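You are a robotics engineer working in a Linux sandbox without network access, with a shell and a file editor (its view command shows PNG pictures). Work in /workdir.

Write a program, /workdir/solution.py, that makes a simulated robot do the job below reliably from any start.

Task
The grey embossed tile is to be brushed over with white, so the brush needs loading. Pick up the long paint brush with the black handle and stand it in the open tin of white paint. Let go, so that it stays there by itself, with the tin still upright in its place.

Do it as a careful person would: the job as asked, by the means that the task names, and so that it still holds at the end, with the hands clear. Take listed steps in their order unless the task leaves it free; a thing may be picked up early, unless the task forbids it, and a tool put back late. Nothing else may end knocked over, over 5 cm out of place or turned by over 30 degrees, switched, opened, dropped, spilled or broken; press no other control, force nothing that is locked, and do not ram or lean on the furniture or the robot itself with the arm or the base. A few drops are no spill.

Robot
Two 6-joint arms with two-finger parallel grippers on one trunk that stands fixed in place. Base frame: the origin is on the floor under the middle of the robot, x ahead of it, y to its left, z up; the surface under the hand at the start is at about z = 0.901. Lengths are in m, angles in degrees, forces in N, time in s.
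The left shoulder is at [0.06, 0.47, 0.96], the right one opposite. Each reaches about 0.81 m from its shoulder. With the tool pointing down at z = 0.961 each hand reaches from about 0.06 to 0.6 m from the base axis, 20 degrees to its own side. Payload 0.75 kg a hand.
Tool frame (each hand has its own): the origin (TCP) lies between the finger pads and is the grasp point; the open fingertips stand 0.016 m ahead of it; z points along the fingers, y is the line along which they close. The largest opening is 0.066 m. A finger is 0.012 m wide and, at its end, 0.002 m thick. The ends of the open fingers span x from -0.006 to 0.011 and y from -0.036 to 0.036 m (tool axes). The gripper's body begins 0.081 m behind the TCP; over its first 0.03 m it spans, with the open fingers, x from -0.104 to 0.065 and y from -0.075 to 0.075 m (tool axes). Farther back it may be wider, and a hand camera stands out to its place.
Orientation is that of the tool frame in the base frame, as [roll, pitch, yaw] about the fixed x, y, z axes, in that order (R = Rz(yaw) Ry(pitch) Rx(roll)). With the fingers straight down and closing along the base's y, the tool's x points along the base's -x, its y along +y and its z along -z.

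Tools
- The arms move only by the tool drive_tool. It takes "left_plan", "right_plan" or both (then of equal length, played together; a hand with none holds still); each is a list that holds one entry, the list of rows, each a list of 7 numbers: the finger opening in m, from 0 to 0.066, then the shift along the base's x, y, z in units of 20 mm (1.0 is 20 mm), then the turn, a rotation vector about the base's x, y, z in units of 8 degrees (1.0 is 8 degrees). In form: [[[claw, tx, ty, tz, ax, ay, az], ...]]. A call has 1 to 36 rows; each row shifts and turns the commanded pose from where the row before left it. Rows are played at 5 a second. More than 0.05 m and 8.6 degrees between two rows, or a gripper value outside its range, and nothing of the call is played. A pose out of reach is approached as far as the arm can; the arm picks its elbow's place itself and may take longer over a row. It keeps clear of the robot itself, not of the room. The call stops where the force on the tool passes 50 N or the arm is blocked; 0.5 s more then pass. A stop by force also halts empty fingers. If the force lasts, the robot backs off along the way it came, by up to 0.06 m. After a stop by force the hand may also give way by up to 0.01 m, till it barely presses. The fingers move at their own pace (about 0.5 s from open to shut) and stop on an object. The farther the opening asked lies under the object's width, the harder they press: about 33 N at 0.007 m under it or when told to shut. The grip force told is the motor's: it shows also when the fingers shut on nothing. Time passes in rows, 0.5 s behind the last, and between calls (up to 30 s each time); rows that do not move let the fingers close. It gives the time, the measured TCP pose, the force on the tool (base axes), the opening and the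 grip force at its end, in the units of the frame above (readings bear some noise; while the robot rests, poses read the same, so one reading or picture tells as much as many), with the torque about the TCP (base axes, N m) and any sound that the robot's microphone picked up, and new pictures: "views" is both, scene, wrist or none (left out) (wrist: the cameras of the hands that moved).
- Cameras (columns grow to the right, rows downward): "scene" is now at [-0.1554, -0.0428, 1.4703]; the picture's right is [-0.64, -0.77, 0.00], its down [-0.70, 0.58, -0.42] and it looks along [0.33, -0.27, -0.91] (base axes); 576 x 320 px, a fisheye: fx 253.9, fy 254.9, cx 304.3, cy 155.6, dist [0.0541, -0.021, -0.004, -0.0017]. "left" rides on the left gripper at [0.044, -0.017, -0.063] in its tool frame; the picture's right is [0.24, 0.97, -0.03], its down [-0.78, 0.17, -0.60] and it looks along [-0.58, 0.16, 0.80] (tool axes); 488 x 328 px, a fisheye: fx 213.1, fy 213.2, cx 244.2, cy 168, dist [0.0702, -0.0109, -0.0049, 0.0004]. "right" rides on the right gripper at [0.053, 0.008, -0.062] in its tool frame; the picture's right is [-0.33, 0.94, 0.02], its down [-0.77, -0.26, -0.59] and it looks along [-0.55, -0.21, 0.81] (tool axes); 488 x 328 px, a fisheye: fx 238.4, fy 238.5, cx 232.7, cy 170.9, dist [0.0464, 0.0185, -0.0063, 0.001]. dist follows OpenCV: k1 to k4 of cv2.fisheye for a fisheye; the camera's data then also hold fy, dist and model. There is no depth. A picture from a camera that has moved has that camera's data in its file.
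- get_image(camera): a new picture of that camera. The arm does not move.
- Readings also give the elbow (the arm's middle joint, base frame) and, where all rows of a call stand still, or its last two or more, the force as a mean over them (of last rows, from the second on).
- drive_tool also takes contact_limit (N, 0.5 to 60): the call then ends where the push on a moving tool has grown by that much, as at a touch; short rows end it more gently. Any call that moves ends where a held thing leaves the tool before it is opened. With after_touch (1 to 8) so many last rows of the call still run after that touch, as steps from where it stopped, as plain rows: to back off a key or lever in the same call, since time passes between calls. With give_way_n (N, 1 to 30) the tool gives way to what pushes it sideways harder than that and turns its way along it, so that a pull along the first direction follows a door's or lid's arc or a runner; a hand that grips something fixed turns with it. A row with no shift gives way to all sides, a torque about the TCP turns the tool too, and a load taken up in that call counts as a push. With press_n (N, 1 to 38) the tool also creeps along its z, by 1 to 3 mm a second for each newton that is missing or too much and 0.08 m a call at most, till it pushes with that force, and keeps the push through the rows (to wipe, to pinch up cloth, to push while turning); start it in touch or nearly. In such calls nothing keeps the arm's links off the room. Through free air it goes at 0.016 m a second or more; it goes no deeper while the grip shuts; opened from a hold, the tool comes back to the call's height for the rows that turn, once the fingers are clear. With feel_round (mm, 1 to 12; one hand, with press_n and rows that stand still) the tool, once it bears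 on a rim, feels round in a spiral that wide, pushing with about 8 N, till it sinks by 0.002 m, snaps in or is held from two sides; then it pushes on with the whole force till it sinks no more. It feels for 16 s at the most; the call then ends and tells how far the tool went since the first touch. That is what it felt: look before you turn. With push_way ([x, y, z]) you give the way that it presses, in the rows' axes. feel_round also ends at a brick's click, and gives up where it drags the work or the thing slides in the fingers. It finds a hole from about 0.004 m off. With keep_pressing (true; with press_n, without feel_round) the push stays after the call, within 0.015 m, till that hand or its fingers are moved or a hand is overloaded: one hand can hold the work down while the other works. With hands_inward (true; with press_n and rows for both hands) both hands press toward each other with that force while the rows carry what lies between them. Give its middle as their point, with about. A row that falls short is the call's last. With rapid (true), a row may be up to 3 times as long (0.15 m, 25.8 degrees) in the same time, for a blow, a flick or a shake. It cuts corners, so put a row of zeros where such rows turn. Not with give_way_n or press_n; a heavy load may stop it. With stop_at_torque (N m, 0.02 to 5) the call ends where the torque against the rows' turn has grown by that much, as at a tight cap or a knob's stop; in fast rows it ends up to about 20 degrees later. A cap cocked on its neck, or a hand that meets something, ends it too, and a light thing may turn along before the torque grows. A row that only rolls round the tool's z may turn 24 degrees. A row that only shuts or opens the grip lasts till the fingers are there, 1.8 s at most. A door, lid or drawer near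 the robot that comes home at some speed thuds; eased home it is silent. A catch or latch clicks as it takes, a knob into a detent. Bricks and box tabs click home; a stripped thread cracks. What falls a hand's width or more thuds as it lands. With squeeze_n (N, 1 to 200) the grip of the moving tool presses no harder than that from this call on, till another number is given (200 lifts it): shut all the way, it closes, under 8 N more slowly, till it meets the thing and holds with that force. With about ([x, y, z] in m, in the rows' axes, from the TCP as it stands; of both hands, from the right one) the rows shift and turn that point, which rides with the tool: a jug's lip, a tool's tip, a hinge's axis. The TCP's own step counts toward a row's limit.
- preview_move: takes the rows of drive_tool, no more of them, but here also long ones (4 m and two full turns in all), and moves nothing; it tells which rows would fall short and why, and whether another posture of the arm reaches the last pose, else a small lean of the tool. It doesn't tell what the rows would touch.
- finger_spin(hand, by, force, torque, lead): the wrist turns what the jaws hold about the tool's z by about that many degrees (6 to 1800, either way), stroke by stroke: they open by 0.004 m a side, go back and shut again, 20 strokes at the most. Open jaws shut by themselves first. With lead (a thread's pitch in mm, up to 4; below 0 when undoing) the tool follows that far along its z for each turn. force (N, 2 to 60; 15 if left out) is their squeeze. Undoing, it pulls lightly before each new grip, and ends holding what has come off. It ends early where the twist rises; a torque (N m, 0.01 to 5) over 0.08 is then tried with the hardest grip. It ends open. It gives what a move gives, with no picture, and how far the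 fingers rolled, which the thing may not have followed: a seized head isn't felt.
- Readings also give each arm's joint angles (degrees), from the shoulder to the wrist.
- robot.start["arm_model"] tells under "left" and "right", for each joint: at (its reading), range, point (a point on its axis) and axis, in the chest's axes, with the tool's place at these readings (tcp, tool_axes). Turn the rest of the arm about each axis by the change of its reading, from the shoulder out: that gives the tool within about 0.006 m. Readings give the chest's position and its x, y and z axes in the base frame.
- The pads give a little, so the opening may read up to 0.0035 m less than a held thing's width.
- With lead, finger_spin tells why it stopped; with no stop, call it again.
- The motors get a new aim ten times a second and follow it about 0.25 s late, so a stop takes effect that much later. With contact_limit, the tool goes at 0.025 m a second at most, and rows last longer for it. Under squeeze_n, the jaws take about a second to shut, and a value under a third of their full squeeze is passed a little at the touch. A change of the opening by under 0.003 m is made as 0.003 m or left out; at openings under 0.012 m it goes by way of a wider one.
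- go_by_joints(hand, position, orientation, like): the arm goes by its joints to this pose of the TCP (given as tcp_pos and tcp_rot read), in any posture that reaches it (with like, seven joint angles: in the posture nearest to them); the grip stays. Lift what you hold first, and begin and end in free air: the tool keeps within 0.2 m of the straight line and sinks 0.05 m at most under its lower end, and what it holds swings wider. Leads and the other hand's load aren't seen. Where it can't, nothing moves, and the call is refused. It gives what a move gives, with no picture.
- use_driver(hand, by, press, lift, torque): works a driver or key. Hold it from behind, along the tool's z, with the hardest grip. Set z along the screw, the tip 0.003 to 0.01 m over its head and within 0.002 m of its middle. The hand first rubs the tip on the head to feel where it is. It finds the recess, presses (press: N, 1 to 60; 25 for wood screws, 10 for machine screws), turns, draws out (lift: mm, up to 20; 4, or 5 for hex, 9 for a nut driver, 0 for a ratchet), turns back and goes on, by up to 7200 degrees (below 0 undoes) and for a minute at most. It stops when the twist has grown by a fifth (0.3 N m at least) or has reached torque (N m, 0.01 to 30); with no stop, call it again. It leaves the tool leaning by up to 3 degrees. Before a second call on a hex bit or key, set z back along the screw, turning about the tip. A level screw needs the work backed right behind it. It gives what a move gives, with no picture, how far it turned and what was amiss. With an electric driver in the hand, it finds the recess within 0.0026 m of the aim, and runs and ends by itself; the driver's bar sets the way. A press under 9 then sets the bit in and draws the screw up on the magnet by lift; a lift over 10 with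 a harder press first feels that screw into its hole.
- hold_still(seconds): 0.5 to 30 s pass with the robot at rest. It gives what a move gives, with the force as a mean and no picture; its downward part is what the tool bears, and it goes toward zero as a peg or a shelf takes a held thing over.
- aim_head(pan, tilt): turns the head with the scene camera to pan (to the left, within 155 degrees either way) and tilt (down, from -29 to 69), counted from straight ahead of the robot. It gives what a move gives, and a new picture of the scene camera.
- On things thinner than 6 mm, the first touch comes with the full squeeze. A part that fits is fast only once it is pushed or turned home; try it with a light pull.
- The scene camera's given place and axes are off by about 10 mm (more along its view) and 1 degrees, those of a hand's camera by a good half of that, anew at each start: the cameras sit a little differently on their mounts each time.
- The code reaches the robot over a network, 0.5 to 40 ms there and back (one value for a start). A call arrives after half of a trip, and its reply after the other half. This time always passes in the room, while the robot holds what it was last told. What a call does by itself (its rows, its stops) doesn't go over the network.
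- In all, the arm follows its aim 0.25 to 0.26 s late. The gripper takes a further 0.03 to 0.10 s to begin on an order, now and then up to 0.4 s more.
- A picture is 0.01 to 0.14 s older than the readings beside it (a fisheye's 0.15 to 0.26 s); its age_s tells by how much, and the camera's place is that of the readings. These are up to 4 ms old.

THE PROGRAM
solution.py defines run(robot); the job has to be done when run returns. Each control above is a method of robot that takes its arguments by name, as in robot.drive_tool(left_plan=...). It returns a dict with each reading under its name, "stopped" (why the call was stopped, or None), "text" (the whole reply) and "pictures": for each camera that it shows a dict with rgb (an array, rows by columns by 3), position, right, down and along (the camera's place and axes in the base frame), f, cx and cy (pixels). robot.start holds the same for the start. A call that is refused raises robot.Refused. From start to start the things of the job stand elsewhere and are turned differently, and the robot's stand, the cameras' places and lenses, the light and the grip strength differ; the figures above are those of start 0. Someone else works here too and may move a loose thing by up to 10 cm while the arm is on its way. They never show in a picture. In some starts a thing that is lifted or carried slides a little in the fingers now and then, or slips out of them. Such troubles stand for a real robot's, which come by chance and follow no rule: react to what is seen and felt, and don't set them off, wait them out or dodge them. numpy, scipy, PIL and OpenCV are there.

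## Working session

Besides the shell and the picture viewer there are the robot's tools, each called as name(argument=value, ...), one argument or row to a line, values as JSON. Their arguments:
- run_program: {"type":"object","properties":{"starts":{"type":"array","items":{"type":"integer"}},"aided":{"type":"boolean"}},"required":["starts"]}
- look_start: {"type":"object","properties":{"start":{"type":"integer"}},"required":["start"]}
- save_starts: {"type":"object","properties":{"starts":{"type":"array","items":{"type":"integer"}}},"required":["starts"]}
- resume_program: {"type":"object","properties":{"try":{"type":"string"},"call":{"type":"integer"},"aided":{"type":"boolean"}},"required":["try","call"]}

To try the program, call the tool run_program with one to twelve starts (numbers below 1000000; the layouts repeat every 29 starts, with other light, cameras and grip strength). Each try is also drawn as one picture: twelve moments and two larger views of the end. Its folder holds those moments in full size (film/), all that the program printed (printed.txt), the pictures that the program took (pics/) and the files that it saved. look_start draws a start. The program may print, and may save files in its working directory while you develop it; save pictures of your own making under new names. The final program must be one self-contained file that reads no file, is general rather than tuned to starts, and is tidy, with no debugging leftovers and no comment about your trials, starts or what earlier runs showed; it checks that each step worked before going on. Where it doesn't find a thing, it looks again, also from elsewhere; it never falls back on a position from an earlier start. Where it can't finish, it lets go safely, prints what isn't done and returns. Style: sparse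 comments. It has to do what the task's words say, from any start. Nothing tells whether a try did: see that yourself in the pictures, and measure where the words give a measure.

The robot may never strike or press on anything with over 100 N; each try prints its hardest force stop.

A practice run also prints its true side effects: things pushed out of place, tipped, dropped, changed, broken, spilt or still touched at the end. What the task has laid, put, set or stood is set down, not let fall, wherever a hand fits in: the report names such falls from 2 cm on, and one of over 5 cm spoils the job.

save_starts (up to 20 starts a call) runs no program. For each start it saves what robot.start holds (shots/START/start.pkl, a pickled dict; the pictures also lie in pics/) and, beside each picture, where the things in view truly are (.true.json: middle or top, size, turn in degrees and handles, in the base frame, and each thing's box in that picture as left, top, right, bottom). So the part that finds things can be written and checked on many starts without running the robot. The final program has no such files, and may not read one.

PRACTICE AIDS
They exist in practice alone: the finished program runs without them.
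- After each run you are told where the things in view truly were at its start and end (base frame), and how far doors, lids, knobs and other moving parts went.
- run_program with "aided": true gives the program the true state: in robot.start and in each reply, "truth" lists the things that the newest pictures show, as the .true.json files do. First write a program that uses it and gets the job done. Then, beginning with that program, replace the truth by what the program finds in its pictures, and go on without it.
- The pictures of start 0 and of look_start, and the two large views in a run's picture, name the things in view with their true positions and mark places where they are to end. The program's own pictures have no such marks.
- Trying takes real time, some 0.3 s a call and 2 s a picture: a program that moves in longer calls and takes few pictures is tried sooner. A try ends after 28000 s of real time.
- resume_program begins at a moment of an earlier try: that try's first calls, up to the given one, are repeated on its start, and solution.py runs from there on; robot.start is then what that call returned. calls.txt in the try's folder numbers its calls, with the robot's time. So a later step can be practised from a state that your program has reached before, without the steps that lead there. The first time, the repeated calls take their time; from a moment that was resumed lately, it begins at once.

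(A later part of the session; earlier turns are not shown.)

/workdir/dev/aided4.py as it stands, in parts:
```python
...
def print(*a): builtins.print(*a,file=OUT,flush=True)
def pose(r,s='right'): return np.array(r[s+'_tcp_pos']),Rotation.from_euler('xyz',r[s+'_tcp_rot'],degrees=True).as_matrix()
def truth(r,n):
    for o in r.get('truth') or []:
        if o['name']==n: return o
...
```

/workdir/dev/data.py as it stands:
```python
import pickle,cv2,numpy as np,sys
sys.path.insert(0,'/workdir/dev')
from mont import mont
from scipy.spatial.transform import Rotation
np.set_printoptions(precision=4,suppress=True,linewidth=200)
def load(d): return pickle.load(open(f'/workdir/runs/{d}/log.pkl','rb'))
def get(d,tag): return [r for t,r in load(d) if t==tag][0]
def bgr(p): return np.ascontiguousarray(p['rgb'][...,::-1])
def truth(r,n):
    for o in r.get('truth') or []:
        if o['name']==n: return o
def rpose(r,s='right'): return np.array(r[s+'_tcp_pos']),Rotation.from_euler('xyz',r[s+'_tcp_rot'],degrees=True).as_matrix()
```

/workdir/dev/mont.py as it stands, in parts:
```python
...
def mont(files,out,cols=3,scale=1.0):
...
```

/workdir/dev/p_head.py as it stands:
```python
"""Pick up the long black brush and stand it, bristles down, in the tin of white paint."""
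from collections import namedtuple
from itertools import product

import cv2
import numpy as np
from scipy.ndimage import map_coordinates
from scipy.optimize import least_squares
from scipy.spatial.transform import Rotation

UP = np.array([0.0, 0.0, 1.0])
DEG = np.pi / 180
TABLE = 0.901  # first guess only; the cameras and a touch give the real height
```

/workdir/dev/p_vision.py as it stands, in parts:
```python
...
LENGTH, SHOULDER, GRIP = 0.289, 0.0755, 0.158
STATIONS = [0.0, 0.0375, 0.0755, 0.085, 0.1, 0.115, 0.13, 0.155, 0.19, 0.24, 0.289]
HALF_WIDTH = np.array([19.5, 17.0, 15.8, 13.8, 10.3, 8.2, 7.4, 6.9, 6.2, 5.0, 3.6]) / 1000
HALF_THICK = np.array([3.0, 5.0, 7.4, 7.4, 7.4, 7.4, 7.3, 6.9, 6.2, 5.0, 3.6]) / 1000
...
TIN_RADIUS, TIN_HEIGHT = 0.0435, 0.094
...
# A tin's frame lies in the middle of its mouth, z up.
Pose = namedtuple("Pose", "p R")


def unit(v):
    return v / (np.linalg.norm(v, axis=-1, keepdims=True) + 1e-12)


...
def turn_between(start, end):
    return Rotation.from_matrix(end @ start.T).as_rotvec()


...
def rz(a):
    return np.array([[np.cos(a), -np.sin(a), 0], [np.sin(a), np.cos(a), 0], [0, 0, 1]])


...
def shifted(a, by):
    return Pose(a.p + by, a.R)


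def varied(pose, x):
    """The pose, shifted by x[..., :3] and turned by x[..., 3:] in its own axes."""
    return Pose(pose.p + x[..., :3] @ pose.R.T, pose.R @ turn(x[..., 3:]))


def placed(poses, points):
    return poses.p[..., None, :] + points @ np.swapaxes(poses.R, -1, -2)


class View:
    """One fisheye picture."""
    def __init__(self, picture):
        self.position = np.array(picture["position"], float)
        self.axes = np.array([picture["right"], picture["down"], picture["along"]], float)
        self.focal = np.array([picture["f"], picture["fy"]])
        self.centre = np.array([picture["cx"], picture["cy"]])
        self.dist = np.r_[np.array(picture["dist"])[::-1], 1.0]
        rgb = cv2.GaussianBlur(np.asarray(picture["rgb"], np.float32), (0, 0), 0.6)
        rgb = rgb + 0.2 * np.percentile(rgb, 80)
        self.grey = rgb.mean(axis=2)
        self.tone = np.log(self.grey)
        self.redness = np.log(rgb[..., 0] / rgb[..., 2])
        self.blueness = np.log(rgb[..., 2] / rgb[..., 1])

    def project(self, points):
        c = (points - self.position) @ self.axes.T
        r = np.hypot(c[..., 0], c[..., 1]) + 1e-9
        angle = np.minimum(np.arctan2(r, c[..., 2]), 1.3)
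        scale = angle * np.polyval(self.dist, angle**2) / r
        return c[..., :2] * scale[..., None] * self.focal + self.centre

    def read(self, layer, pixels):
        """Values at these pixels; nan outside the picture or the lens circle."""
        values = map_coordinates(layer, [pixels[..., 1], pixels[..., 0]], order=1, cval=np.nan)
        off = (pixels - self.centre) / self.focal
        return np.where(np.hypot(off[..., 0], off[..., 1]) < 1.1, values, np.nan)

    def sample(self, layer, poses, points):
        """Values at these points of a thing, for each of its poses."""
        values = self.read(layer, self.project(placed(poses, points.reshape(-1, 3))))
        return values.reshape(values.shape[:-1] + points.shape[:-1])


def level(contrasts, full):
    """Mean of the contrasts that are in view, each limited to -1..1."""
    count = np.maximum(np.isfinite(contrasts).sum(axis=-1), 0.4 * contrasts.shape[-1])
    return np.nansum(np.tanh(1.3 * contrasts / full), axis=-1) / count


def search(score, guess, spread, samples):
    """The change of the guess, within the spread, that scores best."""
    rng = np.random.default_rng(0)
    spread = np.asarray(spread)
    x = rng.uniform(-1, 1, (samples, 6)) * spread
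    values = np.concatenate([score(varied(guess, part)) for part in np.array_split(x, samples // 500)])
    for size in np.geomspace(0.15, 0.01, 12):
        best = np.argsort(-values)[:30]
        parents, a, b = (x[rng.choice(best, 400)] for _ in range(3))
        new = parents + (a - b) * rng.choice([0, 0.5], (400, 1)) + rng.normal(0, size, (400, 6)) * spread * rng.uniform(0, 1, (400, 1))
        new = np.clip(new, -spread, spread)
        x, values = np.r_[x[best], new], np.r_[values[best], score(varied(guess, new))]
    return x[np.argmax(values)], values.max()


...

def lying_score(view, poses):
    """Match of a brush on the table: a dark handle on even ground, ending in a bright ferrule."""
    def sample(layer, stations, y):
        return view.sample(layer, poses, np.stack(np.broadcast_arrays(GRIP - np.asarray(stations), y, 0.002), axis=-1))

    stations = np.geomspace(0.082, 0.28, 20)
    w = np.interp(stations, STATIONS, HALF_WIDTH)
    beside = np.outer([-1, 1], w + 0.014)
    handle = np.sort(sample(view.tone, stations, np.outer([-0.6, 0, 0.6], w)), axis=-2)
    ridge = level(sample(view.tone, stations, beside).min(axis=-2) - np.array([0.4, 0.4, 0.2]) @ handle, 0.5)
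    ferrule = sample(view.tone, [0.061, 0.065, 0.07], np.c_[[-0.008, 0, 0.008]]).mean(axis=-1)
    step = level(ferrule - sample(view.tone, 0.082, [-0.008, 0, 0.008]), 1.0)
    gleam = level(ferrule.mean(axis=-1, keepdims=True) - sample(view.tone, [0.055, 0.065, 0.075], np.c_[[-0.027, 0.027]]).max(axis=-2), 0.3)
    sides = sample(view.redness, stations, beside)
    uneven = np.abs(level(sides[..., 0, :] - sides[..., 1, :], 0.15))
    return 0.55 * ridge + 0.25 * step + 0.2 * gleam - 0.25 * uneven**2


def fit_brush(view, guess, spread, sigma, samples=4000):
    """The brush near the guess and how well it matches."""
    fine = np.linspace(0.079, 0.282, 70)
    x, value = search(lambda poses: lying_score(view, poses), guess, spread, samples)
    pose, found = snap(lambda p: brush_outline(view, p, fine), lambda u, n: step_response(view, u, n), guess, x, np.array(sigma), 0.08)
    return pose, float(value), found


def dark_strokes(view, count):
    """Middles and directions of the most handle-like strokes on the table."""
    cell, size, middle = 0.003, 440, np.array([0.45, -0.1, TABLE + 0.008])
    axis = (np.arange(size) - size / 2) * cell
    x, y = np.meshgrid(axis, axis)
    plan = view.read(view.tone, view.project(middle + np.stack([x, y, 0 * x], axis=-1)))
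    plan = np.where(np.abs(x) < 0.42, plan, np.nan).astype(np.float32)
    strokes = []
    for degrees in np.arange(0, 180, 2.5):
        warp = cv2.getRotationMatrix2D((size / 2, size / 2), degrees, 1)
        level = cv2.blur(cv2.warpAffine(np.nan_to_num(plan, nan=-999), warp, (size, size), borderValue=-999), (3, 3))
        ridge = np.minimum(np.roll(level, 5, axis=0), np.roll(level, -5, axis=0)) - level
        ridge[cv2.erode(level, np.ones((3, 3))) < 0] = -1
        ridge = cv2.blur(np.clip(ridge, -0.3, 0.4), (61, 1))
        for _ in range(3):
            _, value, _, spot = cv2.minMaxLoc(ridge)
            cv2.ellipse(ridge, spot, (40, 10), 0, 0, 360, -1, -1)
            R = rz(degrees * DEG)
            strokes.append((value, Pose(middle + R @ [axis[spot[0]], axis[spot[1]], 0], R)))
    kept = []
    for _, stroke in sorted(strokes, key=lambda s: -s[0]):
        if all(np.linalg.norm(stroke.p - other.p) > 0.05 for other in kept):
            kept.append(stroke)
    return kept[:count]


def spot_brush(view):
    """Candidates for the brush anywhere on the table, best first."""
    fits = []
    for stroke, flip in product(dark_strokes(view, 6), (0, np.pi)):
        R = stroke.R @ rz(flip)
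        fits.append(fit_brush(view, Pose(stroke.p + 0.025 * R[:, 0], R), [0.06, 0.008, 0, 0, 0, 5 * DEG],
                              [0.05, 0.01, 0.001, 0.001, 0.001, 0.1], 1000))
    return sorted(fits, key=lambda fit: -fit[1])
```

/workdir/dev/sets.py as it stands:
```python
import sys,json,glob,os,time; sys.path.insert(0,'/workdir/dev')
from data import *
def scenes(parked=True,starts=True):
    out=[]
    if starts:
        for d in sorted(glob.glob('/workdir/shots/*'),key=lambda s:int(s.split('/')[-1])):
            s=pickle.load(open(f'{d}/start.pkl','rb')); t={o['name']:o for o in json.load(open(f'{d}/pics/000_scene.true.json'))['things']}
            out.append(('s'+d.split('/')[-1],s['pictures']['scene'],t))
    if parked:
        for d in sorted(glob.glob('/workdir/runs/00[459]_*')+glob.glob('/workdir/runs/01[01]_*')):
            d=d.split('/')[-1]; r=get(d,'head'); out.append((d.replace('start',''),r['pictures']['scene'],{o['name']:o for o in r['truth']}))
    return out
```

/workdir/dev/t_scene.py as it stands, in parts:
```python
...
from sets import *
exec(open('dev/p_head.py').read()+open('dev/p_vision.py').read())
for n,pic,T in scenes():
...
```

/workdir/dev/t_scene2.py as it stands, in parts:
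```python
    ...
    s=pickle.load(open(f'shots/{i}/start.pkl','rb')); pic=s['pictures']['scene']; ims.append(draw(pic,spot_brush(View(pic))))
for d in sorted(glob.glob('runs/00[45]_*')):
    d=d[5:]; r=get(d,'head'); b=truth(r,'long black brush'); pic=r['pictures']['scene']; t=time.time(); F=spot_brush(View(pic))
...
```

View /tmp/m.png

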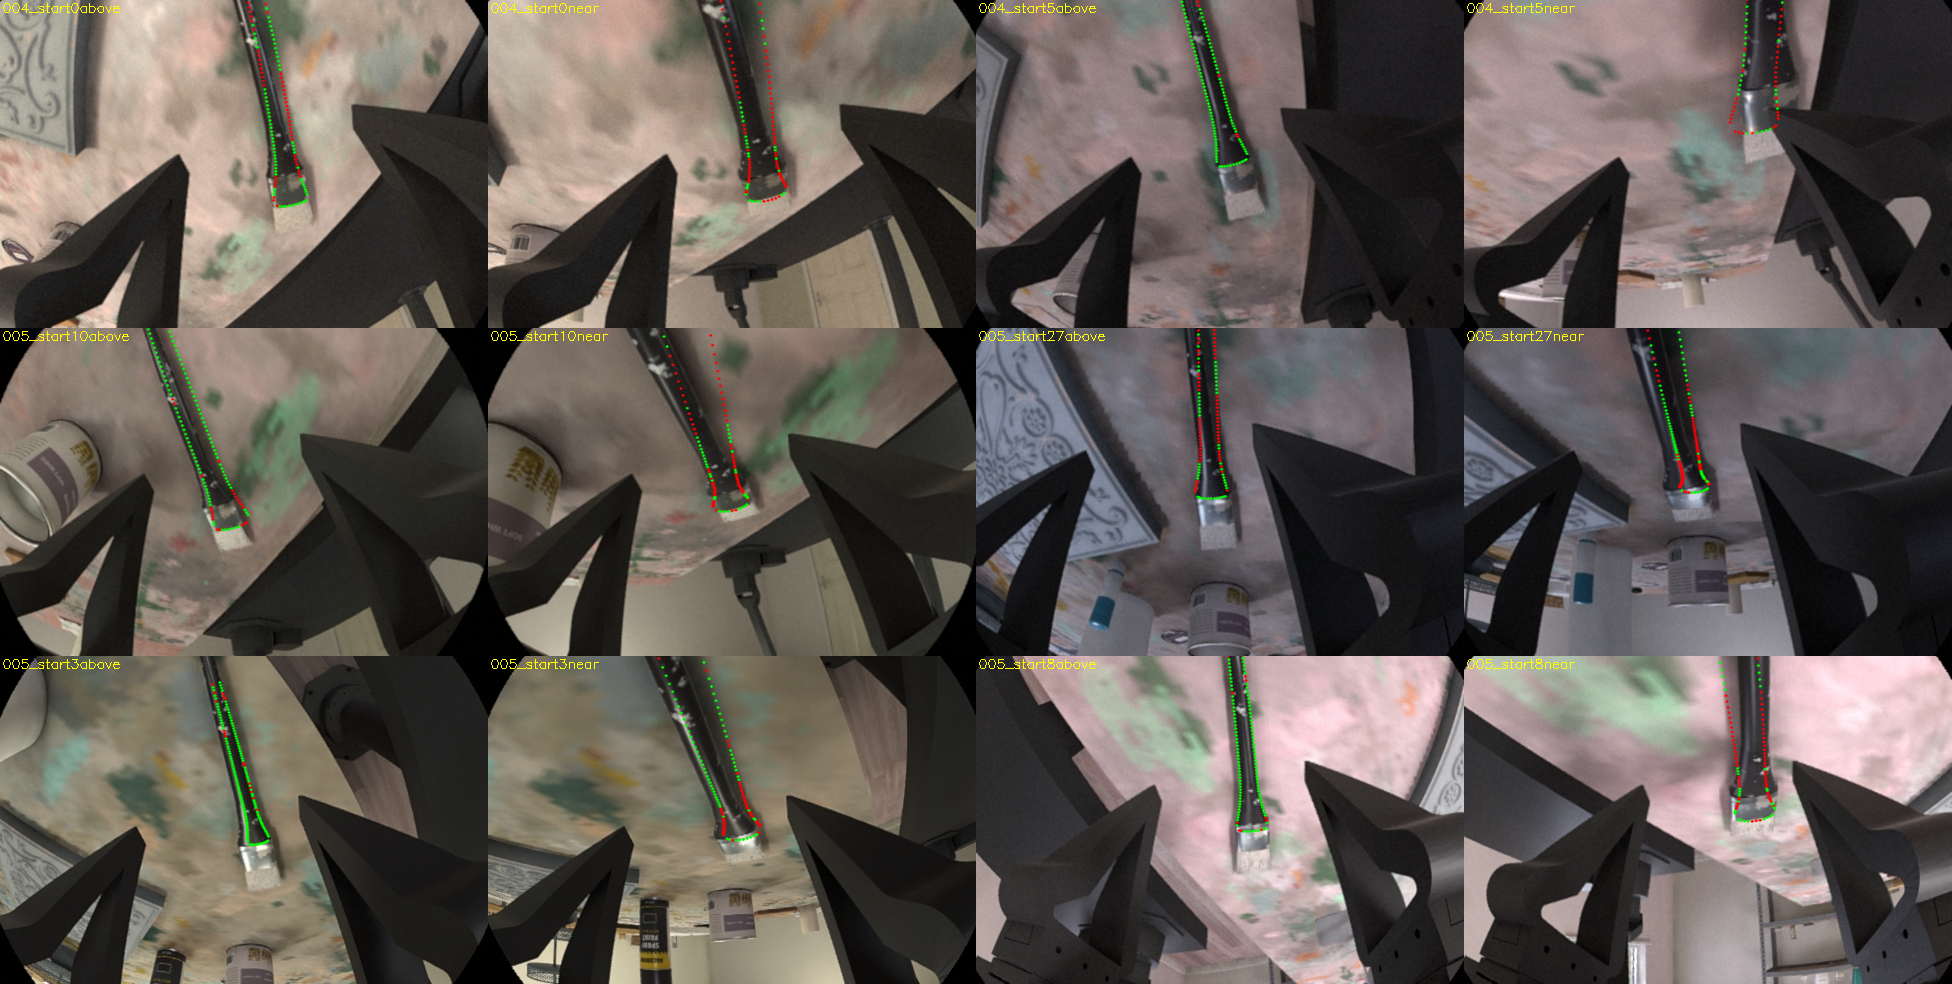

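```bash
cd /workdir && python3 - <<'E'
s=open('dev/p_vision.py').read()
a=s.index("def search("); b=s.index("def lying_score(")
s=s[:a]+'''def search(score, guess, spread, samples=4000, rounds=24):
    """The best scoring pose within the spread of the guess, and its score."""
    rng = np.random.default_rng(0)
    spread = np.asarray(spread)
    x = rng.uniform(-1, 1, (samples, 6))
    values = np.concatenate([score(varied(guess, part * spread)) for part in np.array_split(x, samples // 250)])
    for size in np.geomspace(0.3, 0.02, rounds):
        best = np.argsort(-values)[:40]
        parents, a, b = x[rng.choice(best, (3, 300))]
        jitter = rng.normal(0, size, (300, 6)) * rng.uniform(0, 1, (300, 1))**2
        new = np.clip(parents + (a - b) * rng.uniform(0, 1, (300, 1)) + jitter, -1, 1)
        x, values = np.r_[x[best], new], np.r_[values[best], score(varied(guess, new * spread))]
    return Fit(varied(guess, x[np.argmax(values)] * spread), float(values.max()))


def brush_sides(view, poses, stations):
    """Pixels of the brush's two silhouette edges at these stations."""
    w, h = np.interp(stations, STATIONS, HALF_WIDTH), np.interp(stations, STATIONS, HALF_THICK)
    eye = np.einsum("...i,...ij->...j", view.position - poses.p, poses.R)
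    a, b = eye[..., 1:2] / w, eye[..., 2:3] / h
    facing, half = np.arctan2(b, a), np.arccos(1 / np.maximum(np.hypot(a, b), 1.01))
    along = np.broadcast_to(GRIP - stations, a.shape)
    return np.stack([view.project(placed(poses, np.stack([along, w * np.cos(t), h * np.sin(t)], axis=-1)))
                     for t in (facing - half, facing + half)])


def outline_score(view, poses):
    """Match of the brush's silhouette and of the borders between its parts."""
    def contrast(pixels, step):
        outer, inner = view.read(view.tone, np.stack([pixels + step, pixels - step]))
        return outer - inner

    handle = brush_sides(view, poses, np.geomspace(0.079, 0.28, 24))
    outward = handle - handle[::-1]
    sharp = level(contrast(handle, unit(outward)), 0.6).mean(axis=0)
    broad = level(contrast(handle, unit(outward) + 0.25 * outward), 0.8).mean(axis=0)
    head = brush_sides(view, poses, np.linspace(0.006, 0.07, 8))
    head = level(np.abs(contrast(head, unit(head - head[::-1]))), 0.4).mean(axis=0)
    marks = np.array([[GRIP - s, y, 0] for s in (SHOULDER, STATIONS[1]) for y in (-0.009, 0, 0.009)] + [[GRIP - LENGTH, 0, 0]])
    face = 0.005 * poses.R[..., 2] * np.sign(((view.position - poses.p) * poses.R[..., 2]).sum(axis=-1, keepdims=True))
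    borders = view.project(placed(shifted(poses, face), marks))
    onward = view.project(placed(shifted(poses, face), marks + [0.002, 0, 0])) - borders
    steps = contrast(borders, onward + unit(onward))
    return 0.4 * sharp + 0.25 * broad + 0.1 * head + 0.13 * level(steps[..., :3], 0.6) + 0.07 * level(steps[..., 3:6], 0.6) - 0.05 * level(steps[..., 6:], 0.6)


'''+s[b:]
a=s.index("def fit_brush("); b=s.index("def dark_strokes(")
s=s[:a]+s[b:]
a=s.index("def spot_brush(")
s=s[:a]+'''def spot_brush(view):
    """Candidates for the brush anywhere on the table, best first."""
    fits = []
    for stroke, flip in product(dark_strokes(view, 6), (0, np.pi)):
        R = stroke.R @ rz(flip)
        fits.append(search(partial(lying_score, view), Pose(stroke.p + 0.025 * R[:, 0], R), [0.06, 0.008, 0, 0, 0, 5 * DEG], 1000, 8))
    return sorted(fits, key=lambda fit: -fit.score)
'''
s=s.replace('Pose = namedtuple("Pose", "p R")\n','Pose = namedtuple("Pose", "p R")\nFit = namedtuple("Fit", "pose score")\n')
open('dev/p_vision.py','w').write(s)
h=open('dev/p_head.py').read().replace("from itertools","from functools import partial\nfrom itertools").replace("from scipy.optimize import least_squares\n","")
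open('dev/p_head.py','w').write(h)
E
cat >> dev/sets.py <<'E'
def overlay(g,im,v,p,k=1,off=(0,0),col=(0,255,0)):
    u=g['brush_sides'](v,p,np.r_[0,0.0375,0.0755,np.linspace(0.079, 0.289, 30)])
    for q in u.reshape(-1,2): cv2.circle(im,tuple(map(int,(((q-off+.5)*k-.5)*16).round())),14,col,-1,cv2.LINE_AA,4)
    return im
E
cat > dev/t_wrist.py <<'E'
import sys; sys.path.insert(0,'dev')
from sets import *
exec(open('dev/p_head.py').read()+open('dev/p_vision.py').read())
ims=[]; rng=np.random.default_rng(1)
for d in sorted(glob.glob('runs/00[45]_*')):
    d=d[5:]; line=d[4:]
    for tag in ('high','above','near','touch'):
        r=get(d,tag); b=truth(r,'long black brush'); pic=r['pictures']['right']; v=View(pic); R=rz(b['yaw']*DEG)
        g=Pose(np.array(b['centre'])-R[:,0]*(GRIP-LENGTH/2),R); t=time.time()
        sp=np.array([0.04,0.04,0.02,0,5*DEG,10*DEG])
        p,sc=search(partial(outline_score,v),g,sp); t=time.time()-t
        p2,sc2=search(partial(outline_score,v),varied(g,sp*rng.uniform(-.4,.4,6)),sp)
        line+=f' | {(R.T@(p.p-g.p)*1000).round().astype(int)} {(R.T@turn_between(R,p.R)/DEG).round().astype(int)[1:]} {sc:.2f} {sc2:.2f} d{np.linalg.norm(p.p-p2.p)*1000:.0f}'
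        im=overlay(globals(),bgr(pic).copy(),v,p)
        cv2.putText(im,d+tag,(2,12),0,0.45,(0,255,255),1)
        if tag in('above','near') and d in('004_start0','004_start5','005_start27','005_start3','005_start10','005_start8'): ims.append(im)
    print(line,round(t,1))
mont(ims,'/tmp/m.png',4,1)
E
python3 dev/t_wrist.py
```

```text
start0 | [ 1  8 20] [ 2 -1] 0.52 0.50 d6 | [-4  7 13] [ 1 -2] 0.53 0.53 d0 | [-13   4  19] [ 2 -4] 0.53 0.53 d17 | [-40   8  20] [ 1 -4] 0.47 0.47 d0 0.3
start2 | [-8 -3 20] [ 1 -4] 0.68 0.68 d0 | [-6  1 11] [ 3 -4] 0.69 0.69 d1 | [-5  5  6] [ 1 -4] 0.63 0.63 d0 | [-20   5  13] [ 3 -3] 0.50 0.50 d1 0.3
start5 | [-4 10 16] [ 5 -3] 0.56 0.55 d16 | [  5   0 -13] [ 0 -3] 0.55 0.55 d0 | [7 3 1] [ 3 -2] 0.47 0.46 d0 | [-37   9  16] [ 4 -5] 0.48 0.48 d0 0.2
start1 | [ 2  4 20] [4 0] 0.65 0.65 d2 | [4 3 1] [0 0] 0.58 0.58 d0 | [ 1 -2  5] [-1  1] 0.37 0.37 d14 | [-20   3  20] [ 1 -2] 0.56 0.55 d7 0.2
start10 | [-2 13  8] [1 0] 0.52 0.52 d9 | [-15  11  20] [4 0] 0.48 0.49 d6 | [-33   9  20] [2 1] 0.49 0.48 d13 | [-40   9  17] [2 0] 0.43 0.41 d9 0.3
start12 | [-20 -12 -17] [ 5 -2] 0.57 0.57 d1 | [-9 -7 -7] [5 1] 0.56 0.55 d1 | [  4   7 -19] [ 3 -2] 0.45 0.45 d4 | [-35  13 -11] [-5 -5] 0.43 0.42 d8 0.2
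start16 | [-2 17 20] [ 4 -2] 0.62 0.62 d4 | [-7 12 16] [ 2 -2] 0.51 0.51 d0 | [2 7 8] [1 0] 0.56 0.56 d0 | [-31  13  20] [ 2 -2] 0.47 0.47 d0 0.2
start17 | [-3 14 15] [4 0] 0.64 0.64 d0 | [1 7 4] [1 0] 0.57 0.57 d0 | [-18  12  17] [2 1] 0.51 0.50 d4 | [-37  10   9] [1 0] 0.46 0.44 d15 0.3
start27 | [ 31 -13  -5] [ 5 -2] 0.62 0.62 d0 | [10 -3  1] [ 2 -2] 0.58 0.58 d0 | [-35  -5  20] [-4 -3] 0.50 0.47 d11 | [  7 -11  -7] [-1 -2] 0.43 0.45 d62 0.2
start3 | [ 2  7 17] [5 1] 0.56 0.55 d4 | [ 8  1 10] [5 1] 0.53 0.53 d1 | [-15   2  20] [0 0] 0.44 0.40 d25 | [-25   4  20] [1 0] 0.42 0.42 d1 0.2
start4 | [15  5 -4] [5 1] 0.59 0.59 d4 | [-3  9 12] [4 2] 0.52 0.52 d3 | [21  8 -1] [2 4] 0.44 0.44 d0 | [-16   4 -10] [-3  5] 0.39 0.39 d21 0.2
start6 | [14  4 20] [ 5 -1] 0.52 0.53 d45 | [9 0 0] [-4  1] 0.47 0.47 d1 | [14  7  6] [-3  2] 0.46 0.44 d20 | [-33   4   1] [-5  3] 0.43 0.41 d3 0.2
start7 | [-4  2  0] [5 2] 0.55 0.54 d5 | [-6  1  2] [-1  1] 0.51 0.51 d0 | [-17  -1  -8] [1 0] 0.48 0.50 d25 | [-27  -1  -9] [-2  2] 0.51 0.50 d3 0.2
start8 | [30  9 -9] [ 1 -3] 0.66 0.66 d2 | [ 23   7 -12] [-1 -4] 0.64 0.64 d1 | [18  9 -1] [-3 -4] 0.58 0.55 d33 | [-4 -7 13] [ 2 -4] 0.51 0.49 d10 0.2
start9 | [ -1 -19 -18] [ 5 -3] 0.64 0.64 d15 | [ 0 -8 -7] [ 5 -2] 0.62 0.61 d13 | [-1  0 -2] [ 3 -1] 0.48 0.47 d20 | [-38   5  13] [5 0] 0.43 0.44 d4 0.2
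```

View /tmp/m.png

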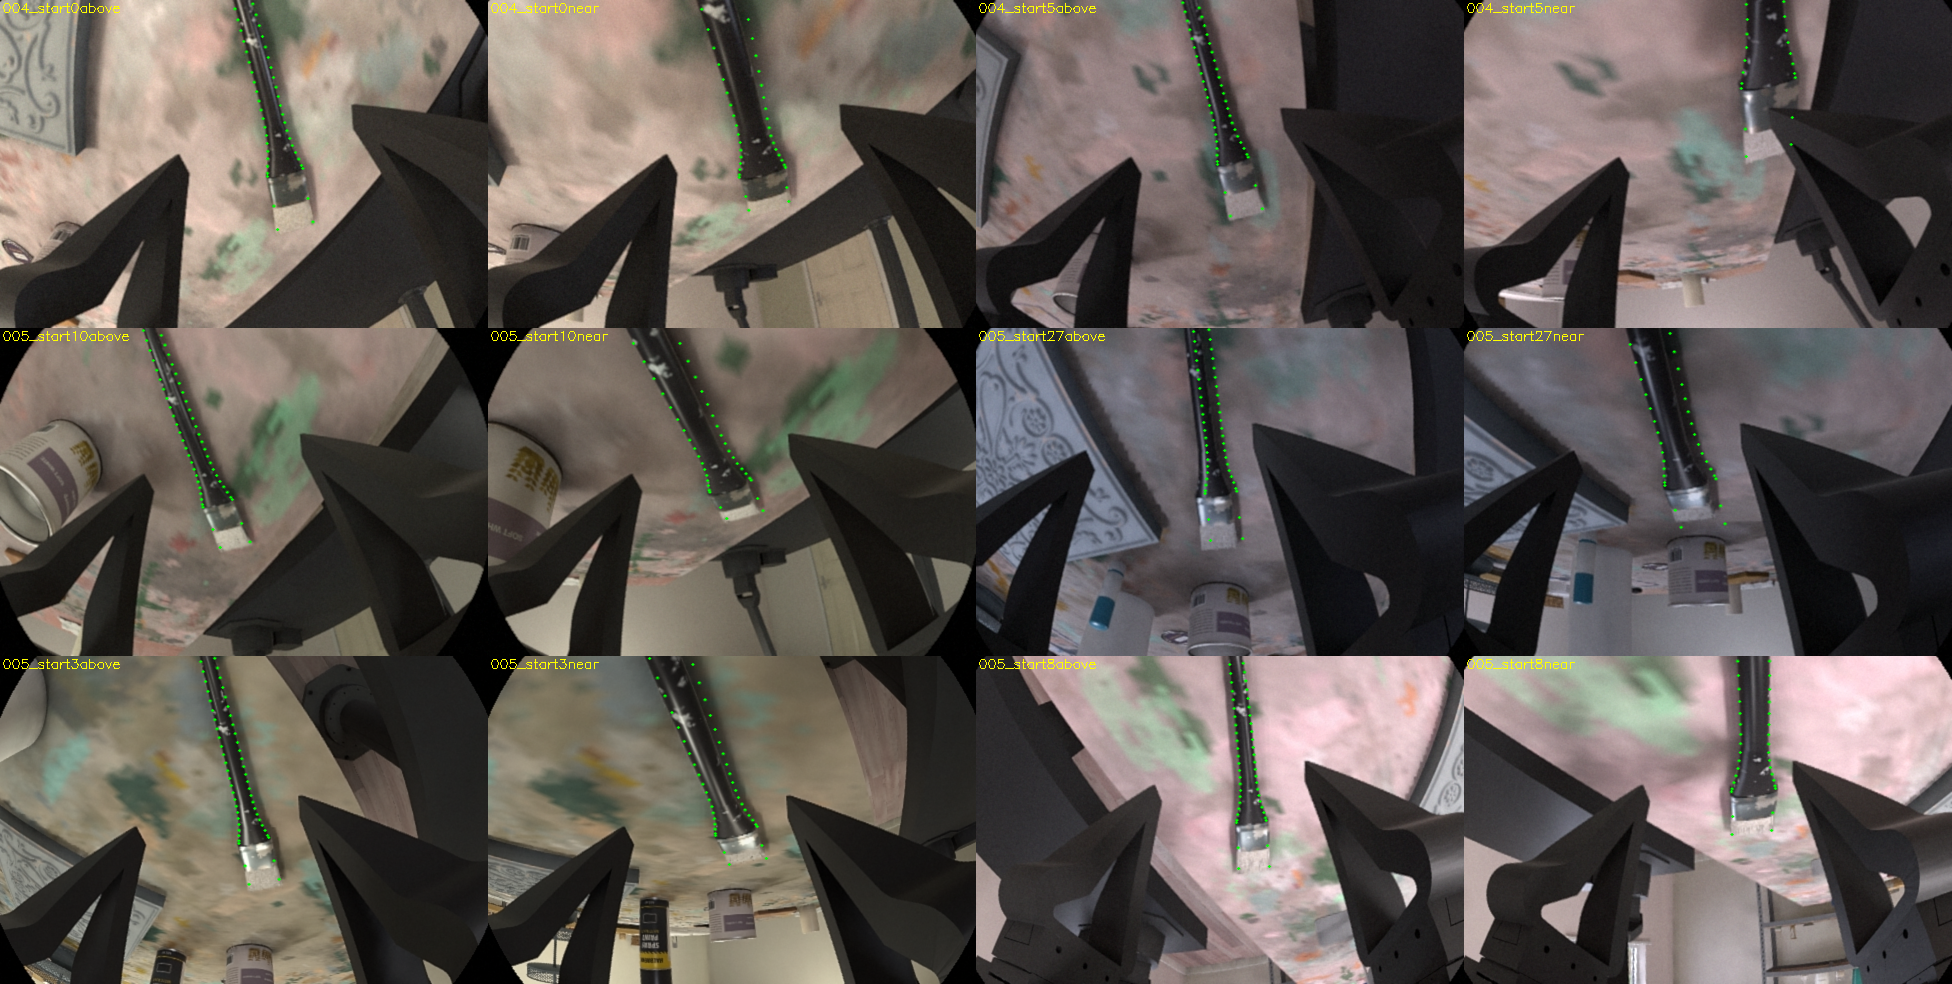

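```bash
cd /workdir && cat > /tmp/tune.py <<'E'
import sys; sys.path.insert(0,'dev')
from sets import *
src=open('dev/p_head.py').read()+open('dev/p_vision.py').read()
D=[(d[5:],{t:get(d[5:],t) for t in ('above','near','touch')}) for d in sorted(glob.glob('runs/00[45]_*'))]
def trial(name,reps):
    s=src
    for a,b in reps:
        assert a in s,a; s=s.replace(a,b)
    g={}; exec(s,g); globals().update({k:v for k,v in g.items() if not k.startswith('__')})
    E={}
    for d,rs in D:
        for tag,r in rs.items():
            b=truth(r,'long black brush'); v=View(r['pictures']['right']); R=rz(b['yaw']*DEG)
            g=Pose(np.array(b['centre'])-R[:,0]*(GRIP-LENGTH/2),R)
            p,sc=search(partial(outline_score,v),g,np.array([0.04,0.04,0.025,0,5*DEG,10*DEG]))
            E.setdefault(tag,[]).append(np.r_[R.T@(p.p-g.p)*1000,sc*100])
    print(name,*[f'| {t} mean {np.mean(e,0).round()} sd {np.std(e,0).round()} min {np.min(e,0)[3]:.0f}' for t,e in E.items()],flush=True)
S="level(contrast(handle, unit(outward)), 0.6)"
W="0.4 * sharp + 0.25 * broad"
T={'base':[],
'sat.25':[(S,"level(contrast(handle, unit(outward)), 0.25)"),("0.25 * outward), 0.8","0.25 * outward), 0.4")],
'2nd':[(S,"level(contrast(handle, unit(outward))-0.3*contrast(handle, 3*unit(outward)), 0.15)"),("0.25 * outward), 0.8","0.25 * outward), 0.4")],
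'2nd off.1':[(S,"level(contrast(handle, unit(outward))-0.3*contrast(handle, 3*unit(outward)), 0.2)"),("0.25 * outward), 0.8","0.25 * outward), 0.5"),("0.2 * np.percentile","0.08 * np.percentile")],
'sat.3 off.1':[(S,"level(contrast(handle, unit(outward)), 0.3)"),("0.25 * outward), 0.8","0.25 * outward), 0.3"),("0.2 * np.percentile","0.08 * np.percentile")],
'2nd .1':[(S,"level(contrast(handle, unit(outward))-0.3*contrast(handle, 3*unit(outward)), 0.1)"),("0.25 * outward), 0.8","0.25 * outward), 0.25")],
}
for k in list(T)[int(sys.argv[1])::2]: trial(k,T[k])
E
OMP_NUM_THREADS=1 python3 /tmp/tune.py 0 > /tmp/o0 & OMP_NUM_THREADS=1 python3 /tmp/tune.py 1 > /tmp/o1; wait; cat /tmp/o0 /tmp/o1
```

```text
base | above mean [-0.  3.  6. 56.] sd [10.  6. 10.  6.] min 47 | near mean [-13.   5.  13.  50.] sd [17.  4. 14.  6.] min 37 | touch mean [-25.   5.  10.  46.] sd [15.  5. 11.  5.] min 37
2nd | above mean [ 4.  2. -1. 70.] sd [10.  5. 12.  5.] min 63 | near mean [-2.  3.  4. 61.] sd [13.  4.  9.  8.] min 45 | touch mean [-20.   3.   5.  54.] sd [10.  5.  9.  6.] min 44
sat.3 off.1 | above mean [-0.  4.  6. 75.] sd [ 9.  6. 10.  5.] min 67 | near mean [ 2.  4.  0. 69.] sd [16.  4. 12.  7.] min 54 | touch mean [-18.   4.   6.  63.] sd [18.  6. 10.  5.] min 55
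sat.25 | above mean [-1.  4.  7. 72.] sd [ 8.  6. 10.  5.] min 64 | near mean [-7.  5.  5. 65.] sd [23.  4. 15.  7.] min 48 | touch mean [-20.   4.   6.  60.] sd [18.  7. 10.  5.] min 52
2nd off.1 | above mean [ 5.  2. -3. 71.] sd [10.  5. 10.  5.] min 63 | near mean [ 0.  3.  2. 62.] sd [10.  5.  7.  8.] min 47 | touch mean [-20.   4.   8.  55.] sd [13.  5. 10.  6.] min 46
2nd .1 | above mean [ 4.  2. -2. 75.] sd [10.  5. 12.  5.] min 68 | near mean [-0.  4.  4. 66.] sd [17.  4. 11.  9.] min 45 | touch mean [-13.   2.   4.  60.] sd [13.  5.  8.  5.] min 50
```

```bash
cd /workdir && python3 - <<'E'
s=open('dev/p_vision.py').read()
s=s.replace("level(contrast(handle, unit(outward)), 0.6)","level(contrast(handle, unit(outward)) - 0.3 * contrast(handle, 3 * unit(outward)), 0.2)").replace("0.25 * outward), 0.8","0.25 * outward), 0.5").replace("0.2 * np.percentile","0.1 * np.percentile")
s+='''

def circles(radii, depths, angles):
    radii, depths, angles = np.broadcast_arrays(np.c_[radii], np.c_[depths], angles)
    return np.stack([radii * np.cos(angles), radii * np.sin(angles), -depths], axis=-1)


def far_tin_score(view, poses):
    """Match of the open tin from afar: a light rim over a purple, a pale and a yellow band."""
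    rim = view.sample(view.tone, poses, circles([0.031, 0.041, 0.052], [0], np.arange(0, 360, 20) * DEG))
    ridge = level(rim[..., 1, :] - rim[..., 0, :], 0.3) + level(rim[..., 1, :] - rim[..., 2, :], 0.2)
    wall = circles([0.042], [0.032, 0.056, 0.076], np.linspace(135, 225, 9) * DEG)
    tone, blue = view.sample(view.tone, poses, wall), view.sample(view.blueness, poses, wall)
    bands = (level(tone[..., 1, :] - tone[..., 0, :], 0.25) + level(blue[..., 0, :] - blue[..., 1, :], 0.12)
             + level(blue[..., 1, :] - blue[..., 2, :], 0.12))
    return 0.25 * ridge + bands / 6


def spot_tin(view):
    x, y = np.meshgrid(np.arange(0.25, 0.9, 0.006), np.arange(-0.55, 0.55, 0.006))
    mouths = np.c_[x.ravel(), y.ravel(), np.full(x.size, TABLE + TIN_HEIGHT)]
    values = far_tin_score(view, Pose(mouths, np.eye(3)))
    fits = []
    for _ in range(4):
        mouth = mouths[np.argmax(values)]
        values[np.linalg.norm(mouths - mouth, axis=1) < 0.04] = -1
        fits.append(search(partial(far_tin_score, view), Pose(mouth, np.eye(3)), [0.008, 0.008, 0, 0, 0, 0], 500, 3))
    return sorted(fits, key=lambda fit: -fit.score)
'''
open('dev/p_vision.py','w').write(s)
E
cat > dev/t_tin.py <<'E'
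import sys; sys.path.insert(0,'dev')
from sets import *
exec(open('dev/p_head.py').read()+open('dev/p_vision.py').read())
W=[];Rr=[];out=[]
for n,pic,T in scenes():
    b=T['white paint tin']; t=time.time(); v=View(pic); F=spot_tin(v)
    out.append(f"{n} {((F[0].pose.p-b['centre'])[:2]*1000).round().astype(int)} {F[0].score:.2f}/{F[1].score:.2f}")
    dd=np.arange(0,0.104,0.004); P=circles([0.042],dd,np.linspace(135,225,9)*DEG)
    W.append([np.nanmean(v.sample(l,F[0].pose,P),1) for l in (v.tone,v.blueness)])
    rr=np.arange(0.02,0.06,0.002); Rr.append(np.nanmean(v.sample(v.tone,F[0].pose,circles(rr,[0],np.arange(0,360,10)*DEG)),1))
print(' | '.join(out),time.time()-t)
if len(sys.argv)>1:
    W=np.array(W); W-=W.mean(2,keepdims=True); print((np.r_[[dd*10],np.median(W,0)]*100).round().astype(int)); Rr=np.array(Rr); Rr-=Rr.mean(1,keepdims=True); print((np.c_[rr*10,np.median(Rr,0)].T*100).round().astype(int))
E
python3 dev/t_tin.py p; python3 - <<'E'
import pickle
s=pickle.load(open('/workdir/shots/0/start.pkl','rb')); print(s['arm_model']['left']); print([k for k in s])
import numpy as np
from scipy.spatial.transform import Rotation
for side in ('left','right'):
  A=[]
  for i in range(29):
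    s=pickle.load(open(f'/workdir/shots/{i}/start.pkl','rb')); R=Rotation.from_euler('xyz',s[side+'_tcp_rot'],degrees=True).as_matrix(); c=s['pictures'][side]
    A.append(np.r_[R.T@(np.array(c['position'])-s[side+'_tcp_pos']),R.T@c['along'],c['f'],s[side+'_tcp_pos']])
  print(side,np.min(A,0).round(3),np.max(A,0).round(3),sep='\n')
E
```

```text
s0 [-14   8] 0.60/0.38 | s1 [-13   1] 0.68/0.40 | s2 [2 6] 0.70/0.46 | s3 [ 6 17] 0.62/0.36 | s4 [-16   8] 0.77/0.37 | s5 [8 8] 0.57/0.34 | s6 [ 4 22] 0.67/0.40 | s7 [-8 16] 0.65/0.41 | s8 [-22  16] 0.56/0.39 | s9 [ 18 -16] 0.54/0.33 | s10 [6 4] 0.71/0.38 | s11 [27 11] 0.51/0.35 | s12 [15 16] 0.48/0.38 | s13 [-14 -10] 0.66/0.46 | s14 [-11 -14] 0.54/0.40 | s15 [  2 -10] 0.72/0.37 | s16 [-16   1] 0.53/0.47 | s17 [22 18] 0.70/0.42 | s18 [-10  -1] 0.69/0.44 | s19 [-14  10] 0.60/0.31 | s20 [33  5] 0.51/0.39 | s21 [10  6] 0.66/0.40 | s22 [12 -2] 0.53/0.41 | s23 [5 8] 0.52/0.38 | s24 [27  2] 0.46/0.41 | s25 [ 5 22] 0.57/0.32 | s26 [-2  5] 0.59/0.37 | s27 [-14   3] 0.76/0.36 | s28 [-16   1] 0.67/0.38 | 004_0 [-9  6] 0.57/0.33 | 004_2 [5 3] 0.64/0.45 | 004_5 [0 5] 0.66/0.32 | 005_1 [-6 -1] 0.61/0.39 | 005_10 [-4 -3] 0.74/0.37 | 005_12 [18 13] 0.44/0.36 | 005_16 [-7  6] 0.67/0.40 | 005_17 [14 15] 0.71/0.44 | 005_27 [-19   0] 0.73/0.33 | 005_3 [ 8 14] 0.60/0.35 | 005_4 [-19   7] 0.80/0.35 | 005_6 [ 2 22] 0.78/0.41 | 005_7 [-3 21] 0.69/0.39 | 005_8 [-23  16] 0.57/0.38 | 005_9 [  4 -13] 0.61/0.33 0.31214332580566406
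[[  0   4   8  12  16  20  24  28  32  36  40  44  48  52  56  60  64  68  72  76  80  84  88  92  96 100]
 [ 42  39  29  21  11  -6 -15 -15 -14 -15 -16  -9   6  17  18  14   7  -1 -11 -19 -20 -16 -12 -14 -14  -7]
 [  1   1   1   2   4   6   8   8   8   8   8   7   4   2   1  -1  -4  -7 -11 -14 -14  -9  -6  -3  -2   0]]
[[ 20  22  24  26  28  30  32  34  36  38  40  42  44  46  48  50  52  54  56  58]
 [-14 -14 -14 -15 -15 -15 -15 -14  -9  -1  11  19  23  21  17  12   9   7   6   6]]
{'at': [0.12, -17.88, 0.0, 85.8, -0.1, 112.69, 0.11], 'range': [[-175.0, 175.0], [-104.0, 70.0], [0.0, 0.0], [2.0, 178.0], [-175.0, 175.0], [-105.0, 126.0], [-175.0, 175.0]], 'point': [[0.06, 0.47, -0.0481], [0.06, 0.47, 0.0], [0.06, 0.47, 0.0], [0.0246, 0.4701, 0.3038], [0.2099, 0.4697, 0.379], [0.3026, 0.4695, 0.4165], [0.3015, 0.4697, 0.3118]], 'axis': [[0.0, 0.0, -1.0], [0.002, 1.0, 0.0], [0.0, 0.0, 0.0], [0.002, 1.0, 0.0], [-0.9267, 0.0019, -0.3758], [0.0014, 1.0, 0.0016], [0.0107, -0.0016, 0.9999]], 'slides': [False, False, False, False, False, False, False], 'tcp': [0.3005, 0.4698, 0.2168], 'tool_axes': [[-1.0, -0.0014, 0.0099], [-0.0014, 1.0, 0.0016], [-0.0099, 0.0016, -1.0]]}
['stopped', 'text', 'time', 'left_tcp_pos', 'left_tcp_rot', 'left_ft_force', 'left_wrist_torque', 'left_gripper_width', 'left_finger_force', 'left_joint angles', 'left_elbow', 'right_tcp_pos', 'right_tcp_rot', 'right_ft_force', 'right_wrist_torque', 'right_gripper_width', 'right_finger_force', 'right_joint angles', 'right_elbow', 'chest position', 'chest axes', 'head pan, tilt', 'pictures', 'arm_model']
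left
[ 4.500e-02 -2.000e-02 -6.800e-02 -6.440e-01  8.600e-02  7.550e-01
  2.066e+02  2.620e-01  9.400e-02  1.157e+00]
[ 5.500e-02 -4.000e-03 -6.100e-02 -5.160e-01  2.160e-01  8.450e-01
  2.441e+02  3.010e-01  4.710e-01  1.186e+00]
right
[ 4.200e-02  8.000e-03 -6.700e-02 -6.490e-01 -2.380e-01  7.470e-01
  2.079e+02  2.590e-01 -4.710e-01  1.157e+00]
[ 5.500e-02  2.000e-02 -6.100e-02 -5.090e-01 -7.900e-02  8.450e-01
  2.528e+02  3.050e-01 -1.130e-01  1.210e+00]
```

```bash
cd /workdir && python3 - <<'E'
s=open('dev/p_vision.py').read()
a=s.index("    rim = view.sample(view.tone, poses, circles([0.031"); b=s.index("def spot_tin(")
s=s[:a]+'''    rim = view.sample(view.tone, poses, circles([0.032, 0.043, 0.054], [0], np.arange(0, 360, 20) * DEG))
    wall = circles([0.042], [0.011, 0.032, 0.055, 0.077], np.linspace(135, 225, 9) * DEG)
    tone, blue = (np.diff(view.sample(layer, poses, wall), axis=-2) for layer in (view.tone, view.blueness))
    marks = np.concatenate([level(np.diff(rim, axis=-2), np.c_[[0.3, -0.12]]), level(tone, np.c_[[-0.3, 0.3, -0.3]]),
                            level(blue, np.c_[[0.06, -0.06, -0.12]])], axis=-1)
    return np.sort(marks, axis=-1) @ np.linspace(0.2, 0.05, 8)


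'''+s[b:]
open('dev/p_vision.py','w').write(s)
E
python3 dev/t_tin.py
```

```text
s0 [-13   9] 0.72/0.37 | s1 [-13   2] 0.77/0.38 | s2 [2 4] 0.85/0.44 | s3 [ 6 17] 0.77/0.28 | s4 [-15   6] 0.83/0.29 | s5 [6 5] 0.70/0.32 | s6 [ 6 21] 0.78/0.31 | s7 [-10  17] 0.69/0.38 | s8 [-22  14] 0.68/0.27 | s9 [ 18 -15] 0.70/0.34 | s10 [7 3] 0.78/0.26 | s11 [26 11] 0.73/0.28 | s12 [19 16] 0.69/0.27 | s13 [-14  -9] 0.76/0.40 | s14 [ -9 -13] 0.74/0.28 | s15 [  3 -11] 0.82/0.34 | s16 [-11   1] 0.53/0.31 | s17 [22 17] 0.82/0.38 | s18 [-8 -2] 0.76/0.31 | s19 [-14   9] 0.76/0.27 | s20 [38  6] 0.64/0.33 | s21 [10  7] 0.84/0.30 | s22 [14  1] 0.78/0.38 | s23 [7 7] 0.71/0.24 | s24 [26  0] 0.60/0.26 | s25 [ 4 23] 0.75/0.25 | s26 [0 7] 0.75/0.31 | s27 [-14   2] 0.86/0.23 | s28 [-16  -1] 0.80/0.26 | 004_0 [-11   8] 0.69/0.30 | 004_2 [6 3] 0.79/0.39 | 004_5 [-1  5] 0.79/0.30 | 005_1 [-6  1] 0.76/0.32 | 005_10 [-2 -5] 0.82/0.28 | 005_12 [19 17] 0.61/0.27 | 005_16 [-5  6] 0.82/0.32 | 005_17 [14 14] 0.83/0.38 | 005_27 [-18  -1] 0.82/0.24 | 005_3 [ 9 14] 0.77/0.28 | 005_4 [-17   6] 0.86/0.26 | 005_6 [ 3 20] 0.84/0.31 | 005_7 [-3 19] 0.79/0.32 | 005_8 [-22  20] 0.68/0.28 | 005_9 [  4 -13] 0.73/0.31 0.3590233325958252
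```

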